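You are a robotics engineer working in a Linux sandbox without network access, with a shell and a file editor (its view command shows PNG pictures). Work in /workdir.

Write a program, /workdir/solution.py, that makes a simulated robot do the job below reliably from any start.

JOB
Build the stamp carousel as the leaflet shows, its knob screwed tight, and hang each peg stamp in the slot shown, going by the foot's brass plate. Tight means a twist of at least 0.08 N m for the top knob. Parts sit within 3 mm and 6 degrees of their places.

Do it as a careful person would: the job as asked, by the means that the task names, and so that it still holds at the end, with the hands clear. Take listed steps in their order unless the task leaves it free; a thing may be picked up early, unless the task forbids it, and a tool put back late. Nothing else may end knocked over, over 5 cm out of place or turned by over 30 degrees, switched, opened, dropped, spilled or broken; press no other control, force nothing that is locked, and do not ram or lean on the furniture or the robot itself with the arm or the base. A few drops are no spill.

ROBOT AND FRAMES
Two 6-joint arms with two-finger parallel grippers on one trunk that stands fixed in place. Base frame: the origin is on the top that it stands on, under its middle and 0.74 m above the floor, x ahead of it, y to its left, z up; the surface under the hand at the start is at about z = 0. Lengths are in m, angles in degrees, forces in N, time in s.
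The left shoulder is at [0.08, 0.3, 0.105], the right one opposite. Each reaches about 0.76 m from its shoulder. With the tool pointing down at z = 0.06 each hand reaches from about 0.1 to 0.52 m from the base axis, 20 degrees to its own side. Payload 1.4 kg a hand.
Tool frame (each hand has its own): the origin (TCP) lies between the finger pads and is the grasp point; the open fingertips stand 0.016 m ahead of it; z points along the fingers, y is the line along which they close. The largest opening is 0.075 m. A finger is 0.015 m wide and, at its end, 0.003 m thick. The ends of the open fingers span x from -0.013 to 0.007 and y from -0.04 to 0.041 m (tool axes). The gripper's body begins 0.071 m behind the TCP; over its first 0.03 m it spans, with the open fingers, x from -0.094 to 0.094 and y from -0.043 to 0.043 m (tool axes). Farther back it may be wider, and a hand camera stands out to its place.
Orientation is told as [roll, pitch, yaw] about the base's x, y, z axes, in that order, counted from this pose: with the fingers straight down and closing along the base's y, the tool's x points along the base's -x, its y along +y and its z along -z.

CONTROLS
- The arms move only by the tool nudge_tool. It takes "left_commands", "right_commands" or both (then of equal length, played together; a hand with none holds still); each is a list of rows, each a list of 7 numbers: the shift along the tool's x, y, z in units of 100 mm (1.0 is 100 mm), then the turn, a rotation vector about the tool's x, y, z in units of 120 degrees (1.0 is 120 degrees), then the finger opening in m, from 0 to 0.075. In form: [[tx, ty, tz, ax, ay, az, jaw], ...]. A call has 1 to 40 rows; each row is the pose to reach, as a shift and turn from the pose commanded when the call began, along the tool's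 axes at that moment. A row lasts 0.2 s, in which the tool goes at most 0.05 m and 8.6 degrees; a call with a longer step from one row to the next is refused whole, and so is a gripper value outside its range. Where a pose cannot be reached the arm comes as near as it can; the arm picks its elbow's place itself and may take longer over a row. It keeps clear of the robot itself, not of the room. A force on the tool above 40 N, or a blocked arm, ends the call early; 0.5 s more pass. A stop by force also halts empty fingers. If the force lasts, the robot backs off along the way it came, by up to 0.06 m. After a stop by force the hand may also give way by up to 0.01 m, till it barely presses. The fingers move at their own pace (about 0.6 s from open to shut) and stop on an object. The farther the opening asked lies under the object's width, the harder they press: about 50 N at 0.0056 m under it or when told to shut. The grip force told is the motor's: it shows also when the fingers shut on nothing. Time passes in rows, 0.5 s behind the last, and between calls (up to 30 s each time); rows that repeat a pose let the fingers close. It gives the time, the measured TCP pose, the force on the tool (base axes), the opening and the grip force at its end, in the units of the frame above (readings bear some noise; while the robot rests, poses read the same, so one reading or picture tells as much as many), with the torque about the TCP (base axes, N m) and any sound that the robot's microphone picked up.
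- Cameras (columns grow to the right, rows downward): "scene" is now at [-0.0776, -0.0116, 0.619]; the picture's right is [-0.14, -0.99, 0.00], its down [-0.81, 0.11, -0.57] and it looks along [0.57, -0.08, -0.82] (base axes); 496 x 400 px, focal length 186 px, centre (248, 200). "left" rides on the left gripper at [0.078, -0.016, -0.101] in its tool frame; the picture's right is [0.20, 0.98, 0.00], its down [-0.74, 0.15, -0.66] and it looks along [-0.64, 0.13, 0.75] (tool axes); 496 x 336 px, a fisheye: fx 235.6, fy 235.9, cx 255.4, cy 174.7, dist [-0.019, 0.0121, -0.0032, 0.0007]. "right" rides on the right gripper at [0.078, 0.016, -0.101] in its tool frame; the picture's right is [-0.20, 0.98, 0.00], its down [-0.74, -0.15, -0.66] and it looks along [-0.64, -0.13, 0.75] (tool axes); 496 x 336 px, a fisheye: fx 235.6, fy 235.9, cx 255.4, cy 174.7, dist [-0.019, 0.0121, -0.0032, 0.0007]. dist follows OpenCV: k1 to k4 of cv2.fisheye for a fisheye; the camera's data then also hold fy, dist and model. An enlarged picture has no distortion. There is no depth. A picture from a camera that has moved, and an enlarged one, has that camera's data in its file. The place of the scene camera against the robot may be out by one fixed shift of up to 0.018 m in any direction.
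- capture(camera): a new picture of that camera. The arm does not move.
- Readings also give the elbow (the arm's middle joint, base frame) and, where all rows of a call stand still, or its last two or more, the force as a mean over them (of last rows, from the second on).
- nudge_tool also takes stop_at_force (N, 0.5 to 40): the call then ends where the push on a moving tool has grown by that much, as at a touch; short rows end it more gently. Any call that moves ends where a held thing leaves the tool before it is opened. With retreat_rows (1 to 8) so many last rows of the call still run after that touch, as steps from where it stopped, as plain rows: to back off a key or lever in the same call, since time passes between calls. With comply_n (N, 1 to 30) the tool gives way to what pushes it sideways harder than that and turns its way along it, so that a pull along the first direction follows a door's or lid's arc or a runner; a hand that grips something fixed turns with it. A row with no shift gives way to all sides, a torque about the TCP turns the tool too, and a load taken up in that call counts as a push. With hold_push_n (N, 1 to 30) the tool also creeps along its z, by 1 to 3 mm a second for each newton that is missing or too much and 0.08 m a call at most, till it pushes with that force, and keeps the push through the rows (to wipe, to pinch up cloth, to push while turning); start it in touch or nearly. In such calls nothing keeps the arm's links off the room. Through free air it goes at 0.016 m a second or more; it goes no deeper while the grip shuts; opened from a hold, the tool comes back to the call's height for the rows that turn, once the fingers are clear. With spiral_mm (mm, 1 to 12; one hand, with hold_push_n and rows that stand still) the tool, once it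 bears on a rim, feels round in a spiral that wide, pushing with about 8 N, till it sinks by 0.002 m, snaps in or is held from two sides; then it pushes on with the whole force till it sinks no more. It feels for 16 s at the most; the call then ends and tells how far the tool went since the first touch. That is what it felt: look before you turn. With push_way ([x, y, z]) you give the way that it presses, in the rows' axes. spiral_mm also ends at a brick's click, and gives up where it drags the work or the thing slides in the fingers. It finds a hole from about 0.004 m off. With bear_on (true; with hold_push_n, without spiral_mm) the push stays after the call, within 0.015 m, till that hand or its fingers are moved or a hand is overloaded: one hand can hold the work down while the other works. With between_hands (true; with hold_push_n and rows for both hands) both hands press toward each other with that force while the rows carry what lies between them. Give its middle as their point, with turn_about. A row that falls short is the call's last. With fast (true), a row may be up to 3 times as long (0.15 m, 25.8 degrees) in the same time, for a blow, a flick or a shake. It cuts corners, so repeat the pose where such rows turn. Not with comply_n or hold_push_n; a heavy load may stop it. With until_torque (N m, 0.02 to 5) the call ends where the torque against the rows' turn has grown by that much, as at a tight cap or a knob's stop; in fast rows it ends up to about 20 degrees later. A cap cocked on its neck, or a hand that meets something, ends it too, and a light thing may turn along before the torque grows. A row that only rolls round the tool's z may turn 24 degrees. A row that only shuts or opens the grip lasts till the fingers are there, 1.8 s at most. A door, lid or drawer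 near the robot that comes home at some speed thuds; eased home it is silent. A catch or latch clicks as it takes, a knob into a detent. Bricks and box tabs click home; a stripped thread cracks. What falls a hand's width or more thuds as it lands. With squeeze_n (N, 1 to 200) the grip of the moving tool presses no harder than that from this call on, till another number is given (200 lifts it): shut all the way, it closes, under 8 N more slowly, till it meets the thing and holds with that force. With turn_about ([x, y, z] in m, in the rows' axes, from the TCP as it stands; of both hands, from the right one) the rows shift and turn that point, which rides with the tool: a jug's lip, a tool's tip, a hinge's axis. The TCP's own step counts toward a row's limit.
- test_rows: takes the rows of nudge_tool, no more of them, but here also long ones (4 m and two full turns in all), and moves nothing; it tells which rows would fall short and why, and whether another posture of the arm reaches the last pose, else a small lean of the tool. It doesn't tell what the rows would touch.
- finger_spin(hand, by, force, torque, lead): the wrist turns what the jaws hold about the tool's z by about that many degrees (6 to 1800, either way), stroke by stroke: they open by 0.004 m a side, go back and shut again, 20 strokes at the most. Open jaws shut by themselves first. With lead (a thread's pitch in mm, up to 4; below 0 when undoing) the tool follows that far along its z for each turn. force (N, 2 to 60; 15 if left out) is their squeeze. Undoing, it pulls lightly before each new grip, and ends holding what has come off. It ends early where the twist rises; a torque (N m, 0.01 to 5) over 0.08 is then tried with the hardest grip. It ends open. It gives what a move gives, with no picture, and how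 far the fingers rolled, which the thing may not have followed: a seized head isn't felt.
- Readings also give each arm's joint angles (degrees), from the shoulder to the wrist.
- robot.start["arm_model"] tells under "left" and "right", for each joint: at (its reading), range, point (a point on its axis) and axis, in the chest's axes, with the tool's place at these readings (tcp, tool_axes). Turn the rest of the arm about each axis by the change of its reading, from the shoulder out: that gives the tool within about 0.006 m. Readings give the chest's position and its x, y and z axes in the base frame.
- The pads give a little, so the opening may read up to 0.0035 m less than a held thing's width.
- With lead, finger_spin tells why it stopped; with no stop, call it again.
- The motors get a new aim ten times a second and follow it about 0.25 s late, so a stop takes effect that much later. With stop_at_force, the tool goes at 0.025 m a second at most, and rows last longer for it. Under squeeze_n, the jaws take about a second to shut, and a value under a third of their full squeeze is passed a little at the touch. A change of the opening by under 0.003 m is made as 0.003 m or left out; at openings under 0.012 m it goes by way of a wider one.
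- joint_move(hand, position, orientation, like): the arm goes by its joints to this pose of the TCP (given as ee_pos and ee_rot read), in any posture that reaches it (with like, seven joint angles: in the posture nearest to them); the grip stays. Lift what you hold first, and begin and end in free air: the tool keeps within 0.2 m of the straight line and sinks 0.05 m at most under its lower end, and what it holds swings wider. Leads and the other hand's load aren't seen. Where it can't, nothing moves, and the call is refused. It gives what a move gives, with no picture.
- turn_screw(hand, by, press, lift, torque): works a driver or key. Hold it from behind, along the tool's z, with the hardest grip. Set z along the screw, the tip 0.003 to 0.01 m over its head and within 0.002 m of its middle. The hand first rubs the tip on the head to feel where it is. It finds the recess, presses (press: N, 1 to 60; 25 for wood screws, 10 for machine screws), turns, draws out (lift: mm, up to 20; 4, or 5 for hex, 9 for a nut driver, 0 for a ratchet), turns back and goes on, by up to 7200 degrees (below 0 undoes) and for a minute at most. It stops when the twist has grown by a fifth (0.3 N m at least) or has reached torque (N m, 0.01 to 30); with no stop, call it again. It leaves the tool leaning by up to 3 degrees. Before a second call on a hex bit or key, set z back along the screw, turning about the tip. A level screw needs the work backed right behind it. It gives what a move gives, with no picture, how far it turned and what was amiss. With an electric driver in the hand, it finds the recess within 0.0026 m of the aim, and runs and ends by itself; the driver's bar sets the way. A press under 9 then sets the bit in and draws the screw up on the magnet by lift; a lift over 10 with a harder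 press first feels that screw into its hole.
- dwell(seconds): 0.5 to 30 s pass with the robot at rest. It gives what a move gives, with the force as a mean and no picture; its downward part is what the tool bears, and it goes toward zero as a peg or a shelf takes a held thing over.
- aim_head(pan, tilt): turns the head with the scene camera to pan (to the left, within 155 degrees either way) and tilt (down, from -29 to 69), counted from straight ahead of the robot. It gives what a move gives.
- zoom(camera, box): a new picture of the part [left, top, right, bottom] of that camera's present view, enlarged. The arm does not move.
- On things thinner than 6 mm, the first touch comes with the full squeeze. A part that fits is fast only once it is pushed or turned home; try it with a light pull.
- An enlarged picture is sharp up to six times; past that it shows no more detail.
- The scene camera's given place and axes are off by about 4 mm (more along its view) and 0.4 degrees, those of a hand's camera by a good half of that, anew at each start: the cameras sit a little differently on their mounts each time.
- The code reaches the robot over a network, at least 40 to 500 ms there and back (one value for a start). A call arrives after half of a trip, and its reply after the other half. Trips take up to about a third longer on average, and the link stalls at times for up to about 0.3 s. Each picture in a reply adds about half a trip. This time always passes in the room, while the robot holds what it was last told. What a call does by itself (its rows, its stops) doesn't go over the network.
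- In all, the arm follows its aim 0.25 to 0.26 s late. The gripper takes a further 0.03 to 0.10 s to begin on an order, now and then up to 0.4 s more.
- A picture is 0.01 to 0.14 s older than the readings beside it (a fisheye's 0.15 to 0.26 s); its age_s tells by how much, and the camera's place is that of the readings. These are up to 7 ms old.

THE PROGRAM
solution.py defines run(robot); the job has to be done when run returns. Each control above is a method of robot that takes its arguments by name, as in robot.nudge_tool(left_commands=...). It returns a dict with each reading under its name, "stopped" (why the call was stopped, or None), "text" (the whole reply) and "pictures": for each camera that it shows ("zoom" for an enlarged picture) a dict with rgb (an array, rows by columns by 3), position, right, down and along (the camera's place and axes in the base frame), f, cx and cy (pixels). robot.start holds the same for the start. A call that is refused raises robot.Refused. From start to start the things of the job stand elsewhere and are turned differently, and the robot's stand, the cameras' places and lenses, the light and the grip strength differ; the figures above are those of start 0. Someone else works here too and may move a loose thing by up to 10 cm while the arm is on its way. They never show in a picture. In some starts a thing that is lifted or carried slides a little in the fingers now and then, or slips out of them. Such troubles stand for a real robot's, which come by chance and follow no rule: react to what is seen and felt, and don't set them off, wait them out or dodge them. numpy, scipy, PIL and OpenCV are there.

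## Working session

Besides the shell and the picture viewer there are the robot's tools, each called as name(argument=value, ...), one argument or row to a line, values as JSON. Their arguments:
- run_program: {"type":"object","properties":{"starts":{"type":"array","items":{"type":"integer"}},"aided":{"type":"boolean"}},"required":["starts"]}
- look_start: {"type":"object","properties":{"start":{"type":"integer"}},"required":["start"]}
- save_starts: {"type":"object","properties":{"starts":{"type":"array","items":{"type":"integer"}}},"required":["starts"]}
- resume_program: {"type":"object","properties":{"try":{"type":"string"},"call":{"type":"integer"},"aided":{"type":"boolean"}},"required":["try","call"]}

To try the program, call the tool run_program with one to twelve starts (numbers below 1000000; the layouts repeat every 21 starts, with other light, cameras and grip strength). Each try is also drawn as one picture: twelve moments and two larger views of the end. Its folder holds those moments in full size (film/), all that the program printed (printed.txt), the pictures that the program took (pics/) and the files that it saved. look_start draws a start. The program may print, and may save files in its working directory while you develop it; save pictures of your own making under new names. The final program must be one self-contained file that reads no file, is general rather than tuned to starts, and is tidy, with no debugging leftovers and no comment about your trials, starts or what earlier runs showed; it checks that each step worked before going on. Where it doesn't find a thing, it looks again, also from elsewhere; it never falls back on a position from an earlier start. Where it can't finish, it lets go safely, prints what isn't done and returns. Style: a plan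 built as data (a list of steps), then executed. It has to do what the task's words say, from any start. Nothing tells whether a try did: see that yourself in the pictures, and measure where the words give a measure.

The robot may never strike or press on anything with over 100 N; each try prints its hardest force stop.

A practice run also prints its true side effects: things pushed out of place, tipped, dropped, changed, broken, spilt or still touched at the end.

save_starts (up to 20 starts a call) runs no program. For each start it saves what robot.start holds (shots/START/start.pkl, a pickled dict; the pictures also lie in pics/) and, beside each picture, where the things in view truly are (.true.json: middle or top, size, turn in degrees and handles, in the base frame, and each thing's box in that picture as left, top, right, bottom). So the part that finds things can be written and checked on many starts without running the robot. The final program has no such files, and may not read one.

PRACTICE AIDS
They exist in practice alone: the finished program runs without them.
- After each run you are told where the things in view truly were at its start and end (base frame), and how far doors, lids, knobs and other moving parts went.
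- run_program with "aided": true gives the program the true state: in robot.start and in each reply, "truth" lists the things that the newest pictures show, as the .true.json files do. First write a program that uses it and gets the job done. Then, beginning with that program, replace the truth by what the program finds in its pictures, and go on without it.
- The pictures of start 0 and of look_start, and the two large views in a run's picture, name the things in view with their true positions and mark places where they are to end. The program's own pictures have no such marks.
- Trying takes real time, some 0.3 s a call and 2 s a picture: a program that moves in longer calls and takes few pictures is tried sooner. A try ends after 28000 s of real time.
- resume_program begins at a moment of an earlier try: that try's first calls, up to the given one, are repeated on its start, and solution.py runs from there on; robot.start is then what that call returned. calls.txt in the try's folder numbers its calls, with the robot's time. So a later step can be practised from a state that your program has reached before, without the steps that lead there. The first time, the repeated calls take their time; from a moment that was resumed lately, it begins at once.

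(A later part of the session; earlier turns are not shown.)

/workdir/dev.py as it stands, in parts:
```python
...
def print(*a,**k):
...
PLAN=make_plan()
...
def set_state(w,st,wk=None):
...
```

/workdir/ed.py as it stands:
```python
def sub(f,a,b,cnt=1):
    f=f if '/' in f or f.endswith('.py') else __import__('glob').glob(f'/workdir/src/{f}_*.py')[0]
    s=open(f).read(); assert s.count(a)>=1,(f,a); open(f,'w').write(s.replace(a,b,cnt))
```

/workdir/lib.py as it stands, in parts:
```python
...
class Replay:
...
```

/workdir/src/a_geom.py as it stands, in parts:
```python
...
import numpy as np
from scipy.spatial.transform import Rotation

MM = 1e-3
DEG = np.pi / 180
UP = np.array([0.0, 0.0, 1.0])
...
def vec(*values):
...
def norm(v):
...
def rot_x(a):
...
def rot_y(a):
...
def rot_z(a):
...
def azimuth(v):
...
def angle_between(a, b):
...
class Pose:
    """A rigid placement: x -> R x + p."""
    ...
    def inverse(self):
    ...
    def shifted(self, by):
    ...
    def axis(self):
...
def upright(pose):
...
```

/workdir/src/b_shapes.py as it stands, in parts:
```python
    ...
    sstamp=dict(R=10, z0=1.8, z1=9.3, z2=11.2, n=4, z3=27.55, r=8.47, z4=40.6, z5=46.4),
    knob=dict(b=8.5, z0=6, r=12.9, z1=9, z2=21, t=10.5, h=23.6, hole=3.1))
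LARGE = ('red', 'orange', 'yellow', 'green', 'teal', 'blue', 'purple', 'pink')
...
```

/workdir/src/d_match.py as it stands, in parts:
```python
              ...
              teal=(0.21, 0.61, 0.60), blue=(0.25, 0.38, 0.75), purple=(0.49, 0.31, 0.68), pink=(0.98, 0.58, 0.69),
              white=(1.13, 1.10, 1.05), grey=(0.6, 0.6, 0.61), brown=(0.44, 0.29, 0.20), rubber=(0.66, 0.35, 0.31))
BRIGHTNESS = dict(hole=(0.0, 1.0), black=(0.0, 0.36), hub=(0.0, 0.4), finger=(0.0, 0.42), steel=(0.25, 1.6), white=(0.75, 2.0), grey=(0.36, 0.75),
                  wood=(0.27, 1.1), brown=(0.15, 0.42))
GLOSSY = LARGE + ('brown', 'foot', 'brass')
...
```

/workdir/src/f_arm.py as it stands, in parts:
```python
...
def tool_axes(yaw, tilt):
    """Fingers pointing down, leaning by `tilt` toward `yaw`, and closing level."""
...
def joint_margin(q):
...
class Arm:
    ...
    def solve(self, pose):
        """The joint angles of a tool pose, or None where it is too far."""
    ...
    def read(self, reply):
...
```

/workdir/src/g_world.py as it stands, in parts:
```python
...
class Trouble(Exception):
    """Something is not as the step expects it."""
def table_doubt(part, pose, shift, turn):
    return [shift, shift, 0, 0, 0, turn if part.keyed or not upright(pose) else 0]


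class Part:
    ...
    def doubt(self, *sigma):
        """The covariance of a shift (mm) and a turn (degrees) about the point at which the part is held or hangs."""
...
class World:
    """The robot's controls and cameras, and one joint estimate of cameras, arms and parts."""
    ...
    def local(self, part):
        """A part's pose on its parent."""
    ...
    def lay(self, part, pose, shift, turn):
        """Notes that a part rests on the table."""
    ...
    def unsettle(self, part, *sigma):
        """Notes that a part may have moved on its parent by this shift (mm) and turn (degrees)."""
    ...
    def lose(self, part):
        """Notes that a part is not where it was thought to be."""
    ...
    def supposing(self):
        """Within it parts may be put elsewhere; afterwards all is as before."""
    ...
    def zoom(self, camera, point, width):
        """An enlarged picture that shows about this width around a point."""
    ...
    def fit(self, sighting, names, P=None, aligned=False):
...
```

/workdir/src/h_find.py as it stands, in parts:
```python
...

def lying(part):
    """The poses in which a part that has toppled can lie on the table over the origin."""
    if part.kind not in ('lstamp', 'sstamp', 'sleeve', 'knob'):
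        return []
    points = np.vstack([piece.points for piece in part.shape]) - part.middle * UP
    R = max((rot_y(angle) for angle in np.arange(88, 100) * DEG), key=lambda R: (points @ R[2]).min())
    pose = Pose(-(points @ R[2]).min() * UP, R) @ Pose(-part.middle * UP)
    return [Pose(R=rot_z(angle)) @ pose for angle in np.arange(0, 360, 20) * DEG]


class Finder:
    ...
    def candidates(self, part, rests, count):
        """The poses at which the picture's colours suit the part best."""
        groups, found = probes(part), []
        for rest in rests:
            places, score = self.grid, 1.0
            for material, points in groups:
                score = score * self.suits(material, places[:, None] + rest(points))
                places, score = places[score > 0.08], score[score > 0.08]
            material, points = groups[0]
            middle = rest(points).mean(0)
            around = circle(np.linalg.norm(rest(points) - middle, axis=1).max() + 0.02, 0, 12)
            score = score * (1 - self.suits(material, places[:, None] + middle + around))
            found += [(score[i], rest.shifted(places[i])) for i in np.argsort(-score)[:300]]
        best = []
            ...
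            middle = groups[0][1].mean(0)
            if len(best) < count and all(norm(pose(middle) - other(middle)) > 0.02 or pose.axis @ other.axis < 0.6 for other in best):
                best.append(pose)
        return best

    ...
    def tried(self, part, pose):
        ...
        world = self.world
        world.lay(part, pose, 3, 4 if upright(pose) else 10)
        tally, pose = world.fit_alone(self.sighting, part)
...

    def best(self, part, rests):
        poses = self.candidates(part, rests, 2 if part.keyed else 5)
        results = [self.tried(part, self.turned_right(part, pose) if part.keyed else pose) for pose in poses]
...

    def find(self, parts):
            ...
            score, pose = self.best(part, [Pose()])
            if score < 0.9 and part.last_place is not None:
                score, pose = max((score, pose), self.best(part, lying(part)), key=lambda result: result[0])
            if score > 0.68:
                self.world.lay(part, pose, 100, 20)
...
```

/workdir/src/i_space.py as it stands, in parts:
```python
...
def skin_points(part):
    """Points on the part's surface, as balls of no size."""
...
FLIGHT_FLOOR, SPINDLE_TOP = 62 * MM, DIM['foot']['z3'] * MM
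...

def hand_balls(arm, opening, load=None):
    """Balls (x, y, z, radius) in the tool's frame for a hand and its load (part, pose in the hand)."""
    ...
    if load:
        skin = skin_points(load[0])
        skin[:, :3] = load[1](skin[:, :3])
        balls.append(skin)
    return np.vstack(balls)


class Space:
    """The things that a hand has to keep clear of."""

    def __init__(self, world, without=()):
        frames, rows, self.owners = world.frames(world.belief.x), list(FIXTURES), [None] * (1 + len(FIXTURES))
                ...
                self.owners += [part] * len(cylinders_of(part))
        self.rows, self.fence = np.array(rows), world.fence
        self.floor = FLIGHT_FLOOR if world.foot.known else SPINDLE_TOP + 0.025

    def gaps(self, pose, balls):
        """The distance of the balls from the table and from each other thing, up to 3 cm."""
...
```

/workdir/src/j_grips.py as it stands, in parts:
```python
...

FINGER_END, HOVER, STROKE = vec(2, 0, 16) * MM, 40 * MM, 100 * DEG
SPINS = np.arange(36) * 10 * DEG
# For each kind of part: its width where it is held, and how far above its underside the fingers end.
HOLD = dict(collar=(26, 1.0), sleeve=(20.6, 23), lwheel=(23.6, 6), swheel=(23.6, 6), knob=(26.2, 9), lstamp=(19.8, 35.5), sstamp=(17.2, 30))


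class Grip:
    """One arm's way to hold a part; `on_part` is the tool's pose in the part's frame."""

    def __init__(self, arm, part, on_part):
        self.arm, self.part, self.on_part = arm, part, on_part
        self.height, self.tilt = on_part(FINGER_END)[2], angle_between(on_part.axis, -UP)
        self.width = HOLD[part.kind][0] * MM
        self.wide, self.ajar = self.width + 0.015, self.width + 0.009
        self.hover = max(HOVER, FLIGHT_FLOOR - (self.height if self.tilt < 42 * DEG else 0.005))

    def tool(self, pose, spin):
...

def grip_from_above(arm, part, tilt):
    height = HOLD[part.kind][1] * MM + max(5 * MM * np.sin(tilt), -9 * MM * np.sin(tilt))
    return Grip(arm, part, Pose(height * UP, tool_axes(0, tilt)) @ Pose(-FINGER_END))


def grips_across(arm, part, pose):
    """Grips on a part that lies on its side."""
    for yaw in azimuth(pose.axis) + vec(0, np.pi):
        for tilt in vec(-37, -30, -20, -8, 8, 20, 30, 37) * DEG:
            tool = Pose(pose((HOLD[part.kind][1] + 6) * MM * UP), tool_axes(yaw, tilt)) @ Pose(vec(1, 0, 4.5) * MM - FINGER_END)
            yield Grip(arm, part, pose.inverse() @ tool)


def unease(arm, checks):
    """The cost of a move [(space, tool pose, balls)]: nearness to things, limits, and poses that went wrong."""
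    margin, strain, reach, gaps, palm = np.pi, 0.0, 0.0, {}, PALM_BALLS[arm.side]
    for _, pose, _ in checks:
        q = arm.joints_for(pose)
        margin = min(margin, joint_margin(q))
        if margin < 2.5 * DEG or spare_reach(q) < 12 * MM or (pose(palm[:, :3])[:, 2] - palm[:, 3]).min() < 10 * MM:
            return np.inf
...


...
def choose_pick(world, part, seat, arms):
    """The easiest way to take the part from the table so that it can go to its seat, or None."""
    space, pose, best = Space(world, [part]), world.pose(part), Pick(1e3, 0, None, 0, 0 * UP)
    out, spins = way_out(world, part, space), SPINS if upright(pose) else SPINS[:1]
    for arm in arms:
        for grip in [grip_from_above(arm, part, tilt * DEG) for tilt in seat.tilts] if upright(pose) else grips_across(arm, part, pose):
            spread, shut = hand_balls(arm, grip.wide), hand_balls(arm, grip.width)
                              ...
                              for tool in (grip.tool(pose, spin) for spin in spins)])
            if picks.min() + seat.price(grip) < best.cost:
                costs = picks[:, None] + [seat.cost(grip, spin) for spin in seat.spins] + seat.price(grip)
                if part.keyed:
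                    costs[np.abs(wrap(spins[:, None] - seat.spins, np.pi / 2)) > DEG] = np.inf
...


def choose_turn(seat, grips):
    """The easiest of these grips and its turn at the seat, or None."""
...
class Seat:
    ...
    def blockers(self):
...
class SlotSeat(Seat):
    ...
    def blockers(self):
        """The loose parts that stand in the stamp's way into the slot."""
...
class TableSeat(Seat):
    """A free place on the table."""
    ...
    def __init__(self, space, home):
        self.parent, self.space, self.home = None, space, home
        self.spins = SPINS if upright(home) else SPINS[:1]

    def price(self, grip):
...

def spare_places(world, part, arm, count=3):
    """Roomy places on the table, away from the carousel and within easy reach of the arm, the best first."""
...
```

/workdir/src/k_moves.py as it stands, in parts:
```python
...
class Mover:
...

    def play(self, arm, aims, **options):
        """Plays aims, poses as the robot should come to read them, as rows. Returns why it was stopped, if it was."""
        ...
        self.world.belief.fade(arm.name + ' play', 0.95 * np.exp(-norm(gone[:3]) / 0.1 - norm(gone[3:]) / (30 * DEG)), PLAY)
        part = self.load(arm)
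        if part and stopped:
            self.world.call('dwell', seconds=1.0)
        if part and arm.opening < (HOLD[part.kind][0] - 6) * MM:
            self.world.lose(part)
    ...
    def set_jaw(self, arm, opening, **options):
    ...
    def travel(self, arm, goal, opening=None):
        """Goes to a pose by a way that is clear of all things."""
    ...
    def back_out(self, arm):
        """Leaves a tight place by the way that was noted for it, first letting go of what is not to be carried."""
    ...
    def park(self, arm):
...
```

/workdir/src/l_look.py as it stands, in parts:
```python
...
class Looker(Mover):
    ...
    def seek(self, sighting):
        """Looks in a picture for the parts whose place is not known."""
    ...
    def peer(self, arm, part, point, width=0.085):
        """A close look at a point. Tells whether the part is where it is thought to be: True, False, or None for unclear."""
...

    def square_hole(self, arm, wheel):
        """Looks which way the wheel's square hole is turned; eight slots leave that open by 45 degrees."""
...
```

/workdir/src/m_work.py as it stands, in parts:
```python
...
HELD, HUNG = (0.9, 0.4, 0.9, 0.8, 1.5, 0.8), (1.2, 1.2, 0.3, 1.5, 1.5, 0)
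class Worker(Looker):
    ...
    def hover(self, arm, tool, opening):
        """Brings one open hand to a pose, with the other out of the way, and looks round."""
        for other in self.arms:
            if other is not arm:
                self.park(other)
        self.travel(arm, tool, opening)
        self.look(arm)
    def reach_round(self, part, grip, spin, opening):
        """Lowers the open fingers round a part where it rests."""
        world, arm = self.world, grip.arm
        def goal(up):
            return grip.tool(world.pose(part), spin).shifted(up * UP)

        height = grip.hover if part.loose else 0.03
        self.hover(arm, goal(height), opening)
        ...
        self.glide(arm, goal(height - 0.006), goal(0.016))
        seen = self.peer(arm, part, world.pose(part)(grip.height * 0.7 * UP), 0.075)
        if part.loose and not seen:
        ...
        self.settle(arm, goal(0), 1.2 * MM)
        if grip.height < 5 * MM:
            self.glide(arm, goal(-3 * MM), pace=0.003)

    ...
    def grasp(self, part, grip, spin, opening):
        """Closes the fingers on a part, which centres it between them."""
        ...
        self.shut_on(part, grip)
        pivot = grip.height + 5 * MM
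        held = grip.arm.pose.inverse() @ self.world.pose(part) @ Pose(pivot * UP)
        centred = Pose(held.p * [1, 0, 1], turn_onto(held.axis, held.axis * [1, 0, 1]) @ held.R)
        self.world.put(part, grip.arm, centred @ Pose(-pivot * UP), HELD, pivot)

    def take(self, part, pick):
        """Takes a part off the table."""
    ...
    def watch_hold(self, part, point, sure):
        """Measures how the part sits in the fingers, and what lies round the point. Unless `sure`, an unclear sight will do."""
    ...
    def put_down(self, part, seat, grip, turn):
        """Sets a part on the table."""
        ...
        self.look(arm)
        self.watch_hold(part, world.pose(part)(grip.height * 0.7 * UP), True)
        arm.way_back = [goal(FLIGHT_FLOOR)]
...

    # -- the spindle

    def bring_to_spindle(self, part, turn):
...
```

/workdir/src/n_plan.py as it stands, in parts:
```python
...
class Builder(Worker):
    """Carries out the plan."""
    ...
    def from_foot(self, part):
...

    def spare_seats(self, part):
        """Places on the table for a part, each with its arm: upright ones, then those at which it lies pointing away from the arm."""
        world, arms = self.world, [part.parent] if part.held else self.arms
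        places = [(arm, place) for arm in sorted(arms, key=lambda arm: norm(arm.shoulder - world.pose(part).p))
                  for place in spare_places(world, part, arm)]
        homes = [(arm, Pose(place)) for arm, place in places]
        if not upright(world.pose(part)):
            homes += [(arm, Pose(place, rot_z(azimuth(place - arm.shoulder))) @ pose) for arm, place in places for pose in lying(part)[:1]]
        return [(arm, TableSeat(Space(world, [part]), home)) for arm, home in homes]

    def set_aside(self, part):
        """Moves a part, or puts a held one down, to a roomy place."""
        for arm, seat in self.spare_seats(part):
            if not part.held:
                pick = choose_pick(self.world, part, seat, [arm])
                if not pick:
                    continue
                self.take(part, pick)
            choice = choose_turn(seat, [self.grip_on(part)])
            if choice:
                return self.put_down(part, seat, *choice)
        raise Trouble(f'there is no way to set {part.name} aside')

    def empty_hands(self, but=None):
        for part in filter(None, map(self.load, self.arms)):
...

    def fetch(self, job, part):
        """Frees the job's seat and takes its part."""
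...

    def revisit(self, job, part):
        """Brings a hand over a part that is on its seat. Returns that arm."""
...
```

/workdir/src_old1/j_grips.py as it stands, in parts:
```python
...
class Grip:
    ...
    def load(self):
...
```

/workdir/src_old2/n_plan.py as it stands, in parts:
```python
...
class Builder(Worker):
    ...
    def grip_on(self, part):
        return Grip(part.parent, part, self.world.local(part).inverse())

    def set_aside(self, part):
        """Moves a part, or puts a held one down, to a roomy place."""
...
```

View /workdir/o.png

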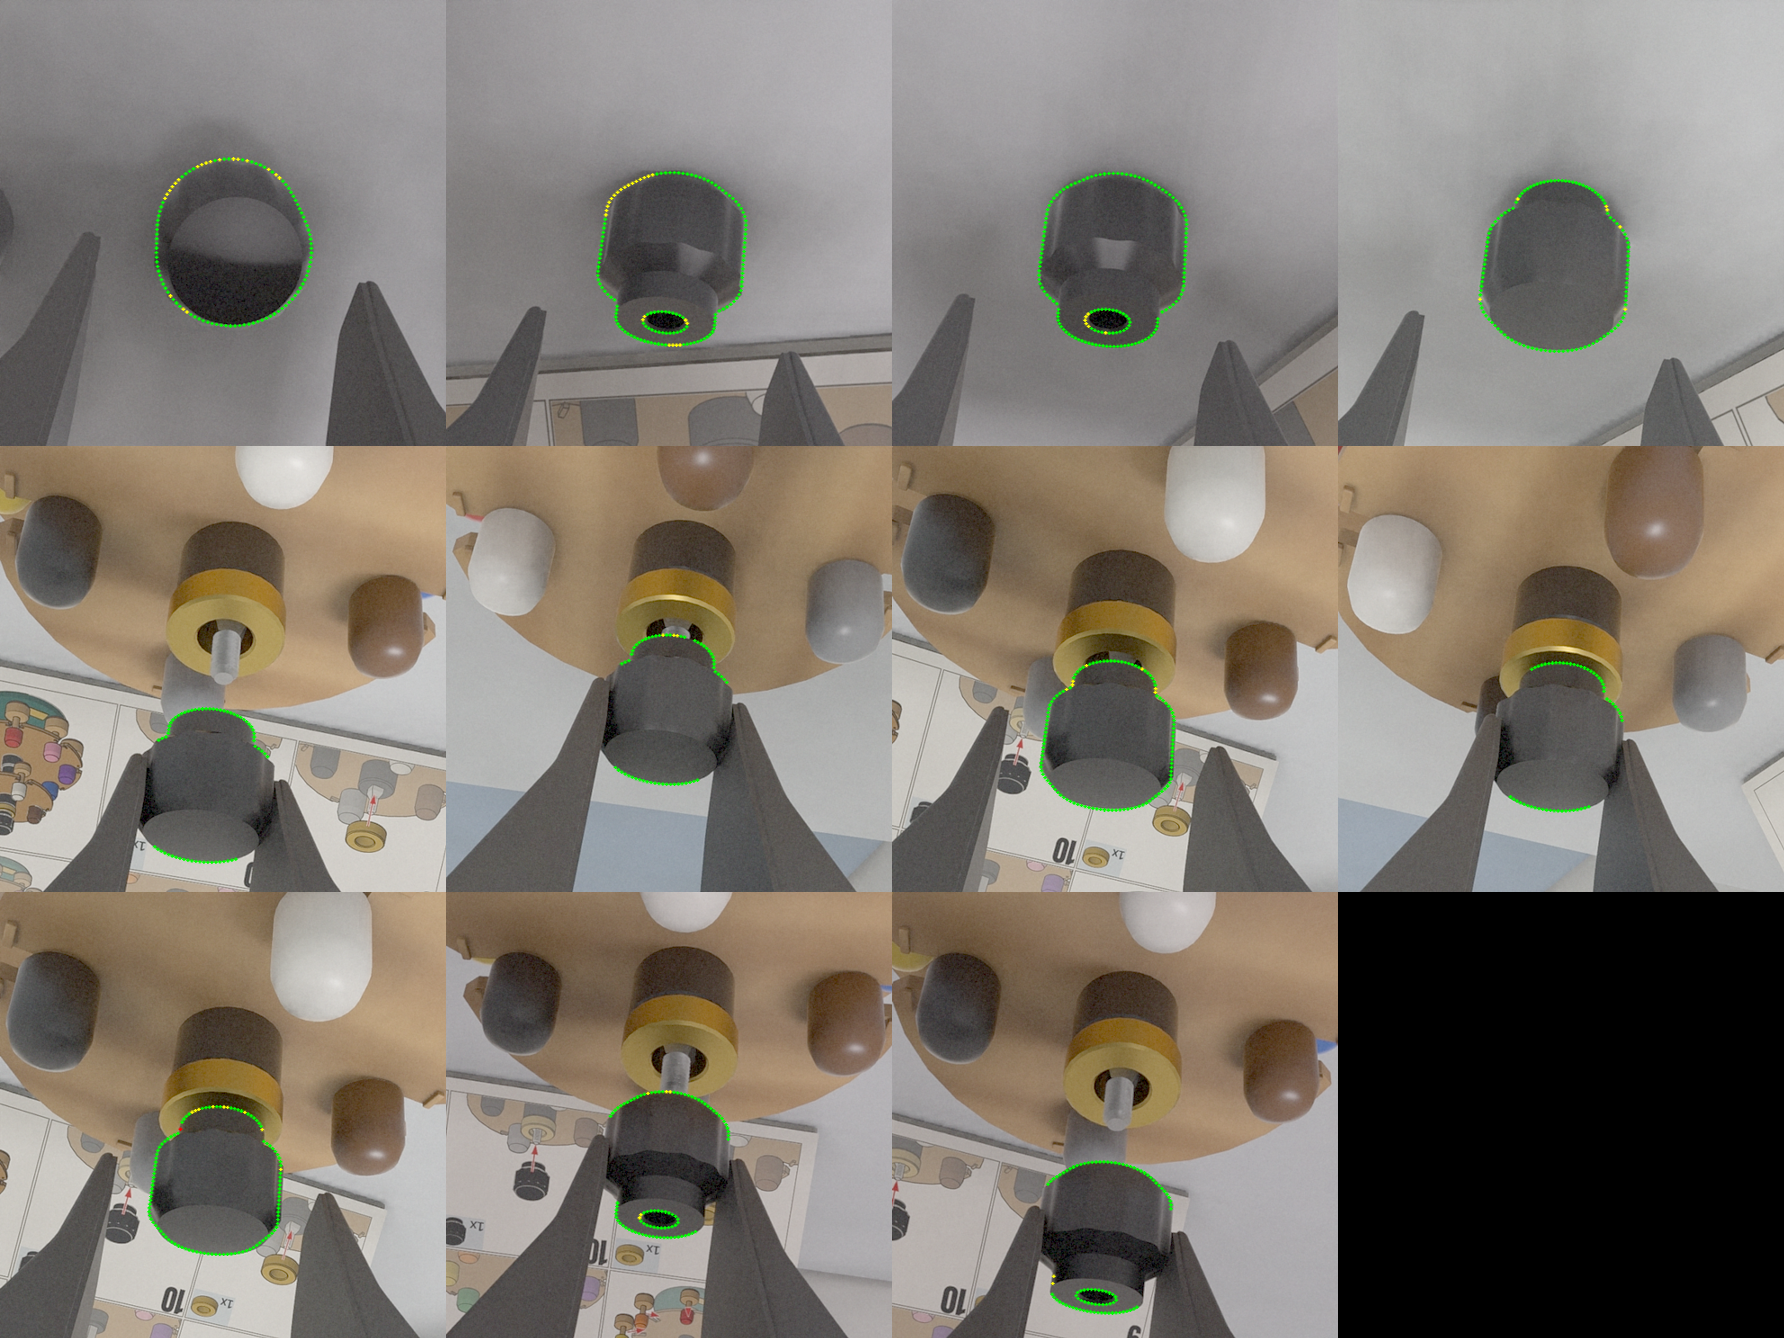

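```bash
cd /workdir && python3 - <<'EOF'
from ed import sub
sub('b',"knob=dict(b=8.5, z0=6, r=12.9, z1=9, z2=21, t=10.5, h=23.6, hole=3.1))","knob=dict(b=8.7, z0=6.1, r=12.9, z1=8, z2=20.8, t=10, h=24, hole=3.8))")
sub('d',"rubber=(0.66, 0.35, 0.31)","rubber=(0.56, 0.28, 0.24)")
sub('d',"brown=(0.15, 0.42))","brown=(0.15, 0.42), rubber=(0.12, 0.6))")
sub('a',"from scipy.spatial.transform","from scipy.spatial.distance import cdist\nfrom scipy.spatial.transform")
# finder
sub('h','''def lying(part):
    """The poses in which a part that has toppled can lie on the table over the origin."""
    if part.kind not in ('lstamp', 'sstamp', 'sleeve', 'knob'):
        return []
    points = np.vstack([piece.points for piece in part.shape]) - part.middle * UP
    R = max((rot_y(angle) for angle in np.arange(88, 100) * DEG), key=lambda R: (points @ R[2]).min())
    pose = Pose(-(points @ R[2]).min() * UP, R) @ Pose(-part.middle * UP)
    return [Pose(R=rot_z(angle)) @ pose for angle in np.arange(0, 360, 20) * DEG]
''','''def on_its_side(part):
    """The pose in which a part lies on the table over the origin, pointing along x."""
    points = np.vstack([piece.points for piece in part.shape]) - part.middle * UP
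    R = max((rot_y(angle) for angle in np.arange(88, 100) * DEG), key=lambda R: (points @ R[2]).min())
    return Pose(-(points @ R[2]).min() * UP, R) @ Pose(-part.middle * UP)


def on_its_head(part):
    return Pose(2 * part.middle * UP, rot_x(np.pi))


def toppled(part):
    """The poses in which a part can come to rest over the origin after a fall."""
    sides = [Pose(R=rot_z(angle)) @ on_its_side(part) for angle in np.arange(0, 360, 20) * DEG]
    return [] if part.keyed else sides + [on_its_head(part)] * (part.name == 'knob')
''')
sub('h',"or pose.axis @ other.axis < 0.6 for","or pose.axis @ other.axis < 0.8 for")
sub('h',"2 if part.keyed else 5)","2 if part.keyed else 5 if len(rests) == 1 else 10)")
sub('h','''            if score < 0.9 and part.last_place is not None:
                score, pose = max((score, pose), self.best(part, lying(part)), key=lambda result: result[0])
''','''            if part.last_place is not None:
                score, pose = max((score + 0.02, pose), self.best(part, toppled(part)), key=lambda result: result[0])
''')
sub('h',"world.lay(part, pose, 3, 4 if upright(pose) else 10)","world.lay(part, pose, 3, 4 if part.keyed else 10)")
sub('g',"turn if part.keyed or not upright(pose) else 0]","turn if part.keyed or abs(pose.axis[2]) < 0.5 else 0]")
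# space
sub('i','''    """The things that a hand has to keep clear of."""

    def __init__(self, world, without=()):''','''    """The things that a hand has to keep clear of: the robot's fixed parts, the job's parts, and further `balls`."""

    def __init__(self, world, without=(), balls=()):''')
sub('i','''        self.rows, self.fence = np.array(rows), world.fence''','''        self.rows, self.fence = np.array(rows + [[*ball[:3], *UP, ball[3], ball[3]] for ball in balls]), world.fence''')
sub('i','''def hand_balls(arm, opening, load=None):''','''def placed(balls, pose):
    return np.c_[pose(balls[:, :3]), balls[:, 3]]


def hand_balls(arm, opening, load=None):''')
sub('i','''        skin = skin_points(load[0])
        skin[:, :3] = load[1](skin[:, :3])
        balls.append(skin)
''','''        balls.append(placed(skin_points(load[0]), load[1]))
''')
sub('k','''        part = self.load(arm)
        balls = hand_balls(arm, max(arm.opening, opening or 0), part and (part, self.world.local(part)))
        space, arm.target = Space(self.world), goal
''','''        balls, arm.target = self.bulk(arm, opening or 0), goal
        space = Space(self.world, balls=placed(self.bulk(self.other(arm)), self.other(arm).pose))
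''')
sub('k','''    def play(self, arm,''','''    def other(self, arm):
        return self.arms[arm is self.arms[0]]

    def bulk(self, arm, opening=0):
        """Balls for a hand as it is now, with its load, or opened farther."""
        part = self.load(arm)
        return hand_balls(arm, max(arm.opening, opening), part and (part, self.world.local(part)))

    def play(self, arm,''')
# grips
sub('j',"FINGER_END, HOVER, STROKE = vec(2, 0, 16) * MM, 40 * MM, 100 * DEG","FINGER_END, PAD, HOVER, STROKE = vec(2, 0, 16) * MM, vec(1, 0, 11) * MM, 40 * MM, 100 * DEG")
sub('j','''sstamp=(17.2, 30))
''','''sstamp=(17.2, 30))
# For a part that lies on its side: its width and the distance from its underside at the places where it can be held.
HOLD_ACROSS = dict(collar=[(26, 4)], sleeve=[(20.6, 7), (20.6, 28)], knob=[(25.8, 11), (25.8, 17)],
                   lstamp=[(27.8, 7), (19.8, 41)], sstamp=[(20, 5), (17.2, 35)])
''')
sub('j','''    def __init__(self, arm, part, on_part):
        self.arm, self.part, self.on_part = arm, part, on_part
        self.height, self.tilt = on_part(FINGER_END)[2], angle_between(on_part.axis, -UP)
        self.width = HOLD[part.kind][0] * MM
        self.wide, self.ajar = self.width + 0.015, self.width + 0.009
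        self.hover = max(HOVER, FLIGHT_FLOOR - (self.height if self.tilt < 42 * DEG else 0.005))
''','''    def __init__(self, arm, part, on_part, width):
        self.arm, self.part, self.on_part = arm, part, on_part
        self.height, self.pivot, self.tilt = on_part(FINGER_END)[2], on_part(PAD)[2], angle_between(on_part.axis, -UP)
        self.width, self.wide, self.ajar = width, width + 0.015, width + 0.009
        self.from_above = self.tilt < 46 * DEG
        self.hover = max(HOVER, FLIGHT_FLOOR - (self.height if self.from_above else 0.005))
''')
a=open('src/j_grips.py').read(); i=a.index('def grip_from_above'); j=a.index('def unease')
a=a[:i]+'''def grip_from_above(arm, part, tilt):
    width, height = vec(*HOLD[part.kind]) * MM
    height += max(5 * MM * np.sin(tilt), -9 * MM * np.sin(tilt))
    return Grip(arm, part, Pose(height * UP, tool_axes(0, tilt)) @ Pose(-FINGER_END), width)


def grips_on_table(arm, part, pose, tilts):
    """The grips on a part as it stands or lies."""
    if abs(pose.axis[2]) > 0.5:
        grips = [grip_from_above(arm, part, tilt * DEG) for tilt in tilts]
        return grips if upright(pose) else [Grip(arm, part, on_its_head(part) @ grip.on_part, grip.width) for grip in grips]
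    return [Grip(arm, part, pose.inverse() @ Pose(pose(along * MM * UP), tool_axes(yaw, tilt * DEG)) @ Pose(-PAD), width * MM)
            for width, along in HOLD_ACROSS[part.kind] for yaw in azimuth(pose.axis) + vec(0, np.pi) for tilt in (-15, -4, 8, 20, 32)]


def spins_on_table(pose):
    return SPINS if abs(pose.axis[2]) > 0.5 else SPINS[:1]


'''+a[j:]
open('src/j_grips.py','w').write(a)
sub('j',"SPINS if upright(pose) else SPINS[:1]\n","spins_on_table(pose)\n")
sub('j',"for grip in [grip_from_above(arm, part, tilt * DEG) for tilt in seat.tilts] if upright(pose) else grips_across(arm, part, pose):","for grip in grips_on_table(arm, part, pose, seat.tilts):")
sub('j','''            if picks.min() + seat.price(grip) < best.cost:
                costs = picks[:, None] + [seat.cost(grip, spin) for spin in seat.spins] + seat.price(grip)
''','''            price = seat.price(grip) if picks.min() < best.cost else np.inf
            if picks.min() + price < best.cost:
                costs = picks[:, None] + [seat.cost(grip, spin) for spin in seat.spins] + price
''')
sub('j','''        self.parent, self.space, self.home = None, space, home
        self.spins = SPINS if upright(home) else SPINS[:1]
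''','''        self.parent, self.space, self.home, self.spins = None, space, home, spins_on_table(home)
''')
sub('j','''def spare_places(''','''class OtherHand(Seat):
    """The other hand, which takes a toppled part by its upper end on the way to a `seat`."""
    spins, tilts = SPINS[:1], (22, 30, 14)

    def __init__(self, world, part, seat):
        self.world, self.part, self.space = world, part, Space(world, [part])
        grips = [grip_from_above(arm, part, tilt * DEG) for arm in world.arms.values() for tilt in seat.tilts[:3]]
        self.takers = [(min([seat.cost(grip, spin) for spin in seat.spins] + [30]) + seat.price(grip), grip) for grip in grips]

    def meetings(self, held):
        """The ways (cost, grip, spin) in which the other hand gets past the one that has the part."""
        giver = placed(np.vstack([hand_balls(held.arm, opening) for opening in (held.width, held.ajar)]), held.on_part)
        for cost, grip in self.takers:
            balls = np.vstack([hand_balls(grip.arm, opening) for opening in (grip.width, grip.wide)])
            for spin in SPINS[::2] if grip.arm is not held.arm else ():
                gap = np.inf
                for back in (0, 0.015, HOVER):
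                    if gap > 5 * MM:
                        taker = placed(balls, grip.tool(Pose(back * UP), spin))
                        gap = min(gap, (cdist(taker[:, :3], giver[:, :3]) - taker[:, 3:] - giver[:, 3]).min())
                if gap > 5 * MM:
                    yield cost + (max(0, 18 - gap / MM) / 3) ** 2, grip, spin

    def price(self, grip):
        return min((meeting[0] for meeting in self.meetings(grip)), default=np.inf)

    def cost(self, grip, spin):
        return 0.0

    def choose(self, held):
        """Tries places in the air at random. Gives the part's pose, and the other hand's grip and spin, or None."""
        meetings, giver, best, least = sorted(self.meetings(held), key=lambda meeting: meeting[0])[:30], held.arm, None, np.inf
        foot, chance = self.world.pose(self.world.foot).p, np.random.default_rng(0)
        for k in range(12000 * bool(meetings)):
            cost, grip, spin = meetings[k % len(meetings)]
            point = chance.uniform((0.16, -0.16, 0.12), (0.38, 0.16, 0.27))
            yaw, tilt, roll = chance.uniform((-70, 10, -100), (70, 110, 100)) * DEG
            taker = Pose(point, tool_axes(azimuth(point - grip.arm.shoulder) + yaw, tilt) @ rot_z(roll))
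            pose = taker @ grip.tool(Pose(), spin).inverse()
            tool = held.tool(pose, 0)
            cost += (point[2] / 0.12) ** 2 + 4 * np.exp(-(norm((point - foot)[:2]) / 0.11) ** 2)
            apart = giver.side * (tool(-0.2 * UP) - taker(-0.2 * UP))[1]
            if cost < least and apart > 0.12 and joint_margin(giver.solve(tool)) > 8 * DEG and joint_margin(grip.arm.solve(taker)) > 8 * DEG:
                for hand, poses in ((held, [tool]), (grip, [taker, taker.shifted(HOVER * pose.axis)])):
                    balls = hand_balls(hand.arm, hand.wide) + [0, 0, 0, 0.012]
                    cost += unease(hand.arm, [(self.space, place, balls) for place in poses])
                    cost += 20 * (min(self.space.gaps(place, balls)[0] for place in poses) < 0.025)
                if cost < least:
                    best, least = (pose, grip, spin), cost
        return best


def spare_places(''')
# worker
sub('m','''        """Brings one open hand to a pose, with the other out of the way, and looks round."""
        for other in self.arms:
            if other is not arm:
                self.park(other)
''','''        """Brings one open hand to a pose, with the other out of the way unless it holds something out, and looks round."""
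        if not self.load(self.other(arm)):
            self.park(self.other(arm))
''')
sub('m','''        """Lowers the open fingers round a part where it rests."""''','''        """Puts the open fingers round a part where it rests or is held out."""''')
sub('m',"            return grip.tool(world.pose(part), spin).shifted(up * UP)\n\n        height = grip.hover if part.loose else 0.03","            return grip.tool(world.pose(part), spin).shifted(up * (world.pose(part).axis if part.held else UP))\n\n        height = 0.03 if part.mounted else grip.hover if part.loose else HOVER")
sub('m',"seen = self.peer(arm, part, world.pose(part)(grip.height * 0.7 * UP), 0.075)","seen = self.peer(arm, part, world.pose(part)(part.middle * UP), 0.075)")
sub('m',"        if grip.height < 5 * MM:\n","        if part.kind == 'collar' and part.loose and grip.from_above:\n")
sub('m','''        pivot = grip.height + 5 * MM
        held = grip.arm.pose.inverse() @ self.world.pose(part) @ Pose(pivot * UP)
''','''        held = grip.arm.pose.inverse() @ self.world.pose(part) @ Pose(grip.pivot * UP)
''')
sub('m',"centred @ Pose(-pivot * UP), HELD, pivot)","centred @ Pose(-grip.pivot * UP), HELD, grip.pivot)")
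sub('m',"self.world.local(part).inverse())\n\n    def grip_at","self.world.local(part).inverse(), part.parent.opening + 1 * MM)\n\n    def grip_at")
sub('m',"self.watch_hold(part, world.pose(part)(grip.height * 0.7 * UP), True)","self.watch_hold(part, world.pose(part)(part.middle * UP), True)")
sub('m','''    # -- the spindle
''','''    def pass_over(self, part, seat):
        """Passes a part that was picked up toppled to the other hand. Tells whether there was a way to."""
        world, held = self.world, self.grip_on(part)
        choice = OtherHand(world, part, seat).choose(held)
        if choice:
            pose, grip, spin = choice
            self.park(grip.arm)
            self.travel(held.arm, held.tool(pose, 0))
            self.watch_hold(part, world.pose(part)(part.middle * UP), True)
            world.unsettle(part, 1.5, 1.5, 1.5, 1, 1, 1)
            self.grasp(part, grip, spin, grip.wide)
            world.unsettle(part, 1, 0, 1, 1, 2, 1)
            self.set_jaw(held.arm, held.ajar)
            self.back_out(grip.arm)
            self.park(held.arm)
        return bool(choice)

    # -- the spindle
''')
# looker
sub('l','''    def square_hole(self''','''    def examine(self, arm, part):
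        """Looks closely at a part on the table where its pose is open to doubt."""
        world = self.world
        if part.name == 'lwheel':
            return self.square_hole(arm, part)
        sighting = world.zoom(arm.name, world.pose(part)(part.middle * UP), 0.11)
        world.lose(part)
        self.seek(sighting)
        if not part.known:
            raise Trouble(f'{part.name} is not under the hand')

    def square_hole(self''')
# builder
a=open('src/n_plan.py').read(); i=a.index('    def spare_seats'); j=a.index('    def empty_hands')
a=a[:i]+'''    def spare_seats(self, part):
        """Places on the table for a part, each with its arm. It stays the way up that it is."""
        world, pose = self.world, self.world.pose(part)
        slope = -pose.axis @ part.parent.pose.axis if part.held else pose.axis[2]
        rest = Pose() if slope > 0.7 else on_its_side(part) if slope > -0.75 else on_its_head(part)
        for arm in [part.parent] if part.held else sorted(self.arms, key=lambda arm: norm(arm.shoulder - pose.p)):
            for place in spare_places(world, part, arm):
                yield arm, TableSeat(Space(world, [part]), Pose(place, rot_z(azimuth(place - arm.shoulder))) @ rest)

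    def set_aside(self, part):
        """Moves a part, or puts a held one down, to a roomy place."""
        for arm, seat in list(self.spare_seats(part)):
            if not part.held:
                pick = choose_pick(self.world, part, seat, [arm])
                if not pick:
                    continue
                self.take(part, pick)
            choice = choose_turn(seat, [self.grip_on(part)])
            if choice:
                return self.put_down(part, seat, *choice)
        raise Trouble(f'there is no way to set {part.name} aside')

'''+a[j:]
i=a.index('    def fetch'); j=a.index('    def revisit')
a=a[:i]+'''    def pick_for(self, job, part):
        world, seat = self.world, job.seat(self.world, part)
        return choose_pick(world, part, seat if upright(world.pose(part)) else OtherHand(world, part, seat), self.arms)

    def fetch(self, job, part):
        """Frees the job's seat and takes its part."""
        world = self.world
        while job.seat(world, part).blockers():
            self.set_aside(job.seat(world, part).blockers()[0])
        pick = self.pick_for(job, part)
        if pick and (part.name == 'lwheel' or part.last_place is not None and not part.keyed):
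            self.hover(pick.grip.arm, pick.grip.tool(world.pose(part), pick.spin).shifted(0.07 * UP), pick.grip.wide)
            self.examine(pick.grip.arm, part)
            pick = self.pick_for(job, part)
        if not pick:
            self.set_aside(part)
            raise Trouble(f'{part.name} was hard to reach')
        self.take(part, pick)

    def mount(self, job, part):
        """Brings the job's part to its seat. Returns the arm that did it."""
        if not part.held:
            self.fetch(job, part)
        seat = job.seat(self.world, part)
        ready = not seat.blockers() and (self.grip_on(part).from_above or self.pass_over(part, seat))
        choice = ready and choose_turn(seat, [self.grip_on(part)])
        if not choice:
            self.set_aside(part)
            raise Trouble(f'{part.name} needs another grip')
        job.part, job.looks = part, 0
        job.fit(self, part, seat, *choice)
        return choice[0].arm

'''+a[j:]
open('src/n_plan.py','w').write(a)
EOF
cat > t35.py <<'EOF'
exec(open('lib.py').read())
# offline hand-over planning: run:ck:part:mode
run,n=sys.argv[1].split(':'); w=World(Replay(run)); set_state(w,pickle.load(open(f'runs/{run}/ck{n}.pkl','rb'))); k=Builder(w)
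rng=np.random.default_rng(int(sys.argv[2]))
for a in sys.argv[3:]:
    name,mode=a.split(':'); part=w.parts[name]; job=[j for s in PLAN for j in s if name in j.choices and not j.done][0]
    with w.supposing():
        while True:
            pose=Pose([rng.uniform(.13,.5),rng.uniform(-.3,.3),0],rot_z(rng.uniform(0,6.3)))@(on_its_side(part) if mode=='s' else on_its_head(part))
            if Space(w,[part]).gaps(pose,skin_points(part))[1:].min()>0.001: break
        w.lay(part,pose,0,0); t=time.time(); pick=k.pick_for(job,part); t1=time.time()-t
        o=f'{name} at {pose(part.middle*UP)[:2]} az {azimuth(pose.axis)/DEG:.0f} foot {k.from_foot(part)*1e3:.0f}: '
        if not pick: print(o,'NO PICK %.0fs'%t1,'aside:',any(choose_pick(w,part,s,[a]) for a,s in k.spare_seats(part)),flush=True); continue
        g=pick.grip; H=OtherHand(w,part,job.seat(w,part)); M=list(H.meetings(g)); t=time.time(); c=H.choose(g)
        o+=f'{g.arm.name} tilt {g.tilt/DEG:.0f} at {g.pivot*1e3:.0f} cost {pick.cost:.1f}/{pick.crowding:.1f} {t1:.0f}s; {len(M)} meetings; {time.time()-t:.0f}s '
        if c:
            X,r,spin=c; o+=f'p {X.p} axis {X.axis} taker tilt {r.tilt/DEG:.0f} spin {spin/DEG:.0f} q {g.arm.solve(g.tool(X,0))/DEG//1} {r.arm.solve(r.tool(X,spin))/DEG//1}'
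        print(o,flush=True)
EOF
(python3 t35.py 020_start2:232 1 purple:s purple:s purple:s orange:s pink:s sleeve2:s > o1.txt 2>&1 & python3 t35.py 020_start1:489 2 knob:h knob:s knob:s knob:s > o2.txt 2>&1; wait; cat o1.txt o2.txt)
```

```text
purple at [ 0.48 -0.11] az 153 foot 207: right tilt 77 at 7 cost 29.5/21.8 1s; 46 meetings; 1s p [ 0.19 -0.13  0.11] axis [-0.29  0.56  0.78] taker tilt 22 spin 140 q [ 15.  -5. 124.  77.  55.  68.] [ 76.  -9. 125.   4.  90. -23.]
purple at [ 0.44 -0.05] az -162 foot 127:  NO PICK 0s aside: False
purple at [0.14 0.15] az -166 foot 236: left tilt 112 at 7 cost 9.6/0.1 9s; 54 meetings; 2s p [0.23 0.17 0.12] axis [ 0.04 -0.9   0.43] taker tilt 22 spin 160 q [ -9. -31. 146.  56.  41.  87.] [ 55.   6. 139. -52.  56.   6.]
orange at [0.25 0.17] az 109 foot 164: left tilt 89 at 7 cost 7.8/0.1 4s; 51 meetings; 2s p [0.21 0.21 0.13] axis [-0.08 -0.93  0.35] taker tilt 14 spin 180 q [ -1. -39. 133.  72.  69.  88.] [ 65.   6. 134. -44.  67. -16.]
pink at [ 0.3  -0.22] az 146 foot 247: right tilt 101 at 7 cost 7.9/0.1 3s; 53 meetings; 2s p [ 0.28 -0.16  0.11] axis [-0.35  0.82  0.44] taker tilt 14 spin 200 q [  2.   6. 114.  74.  55.  64.] [ 63.   2. 136. -36.  91.  18.]
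sleeve2 at [ 0.21 -0.14] az -89 foot 198: right tilt 105 at 7 cost 3.8/0.1 3s; 52 meetings; 1s p [0.19 0.01 0.14] axis [-0.4   0.76  0.52] taker tilt 28 spin 100 q [ 39.   4. 112.  61.  43. 100.] [ 52. -51. 155.   8.  54. -75.]
knob at [ 0.23 -0.12] az -156 foot 184: right tilt 150 at 7 cost 11.7/0.0 2s; 12 meetings; 1s p [ 0.27 -0.15  0.19] axis [0.05 0.98 0.21] taker tilt 26 spin 260 q [ -9. -20. 140.  48.  17.  84.] [ 54.   3. 136. -50.  74.  61.]
knob at [0.16 0.06] az -97 foot 172:  NO PICK 3s aside: True
knob at [ 0.2  -0.27] az 99 foot 334:  NO PICK 3s aside: True
knob at [0.29 0.1 ] az 153 foot 75:  NO PICK 0s aside: False
```

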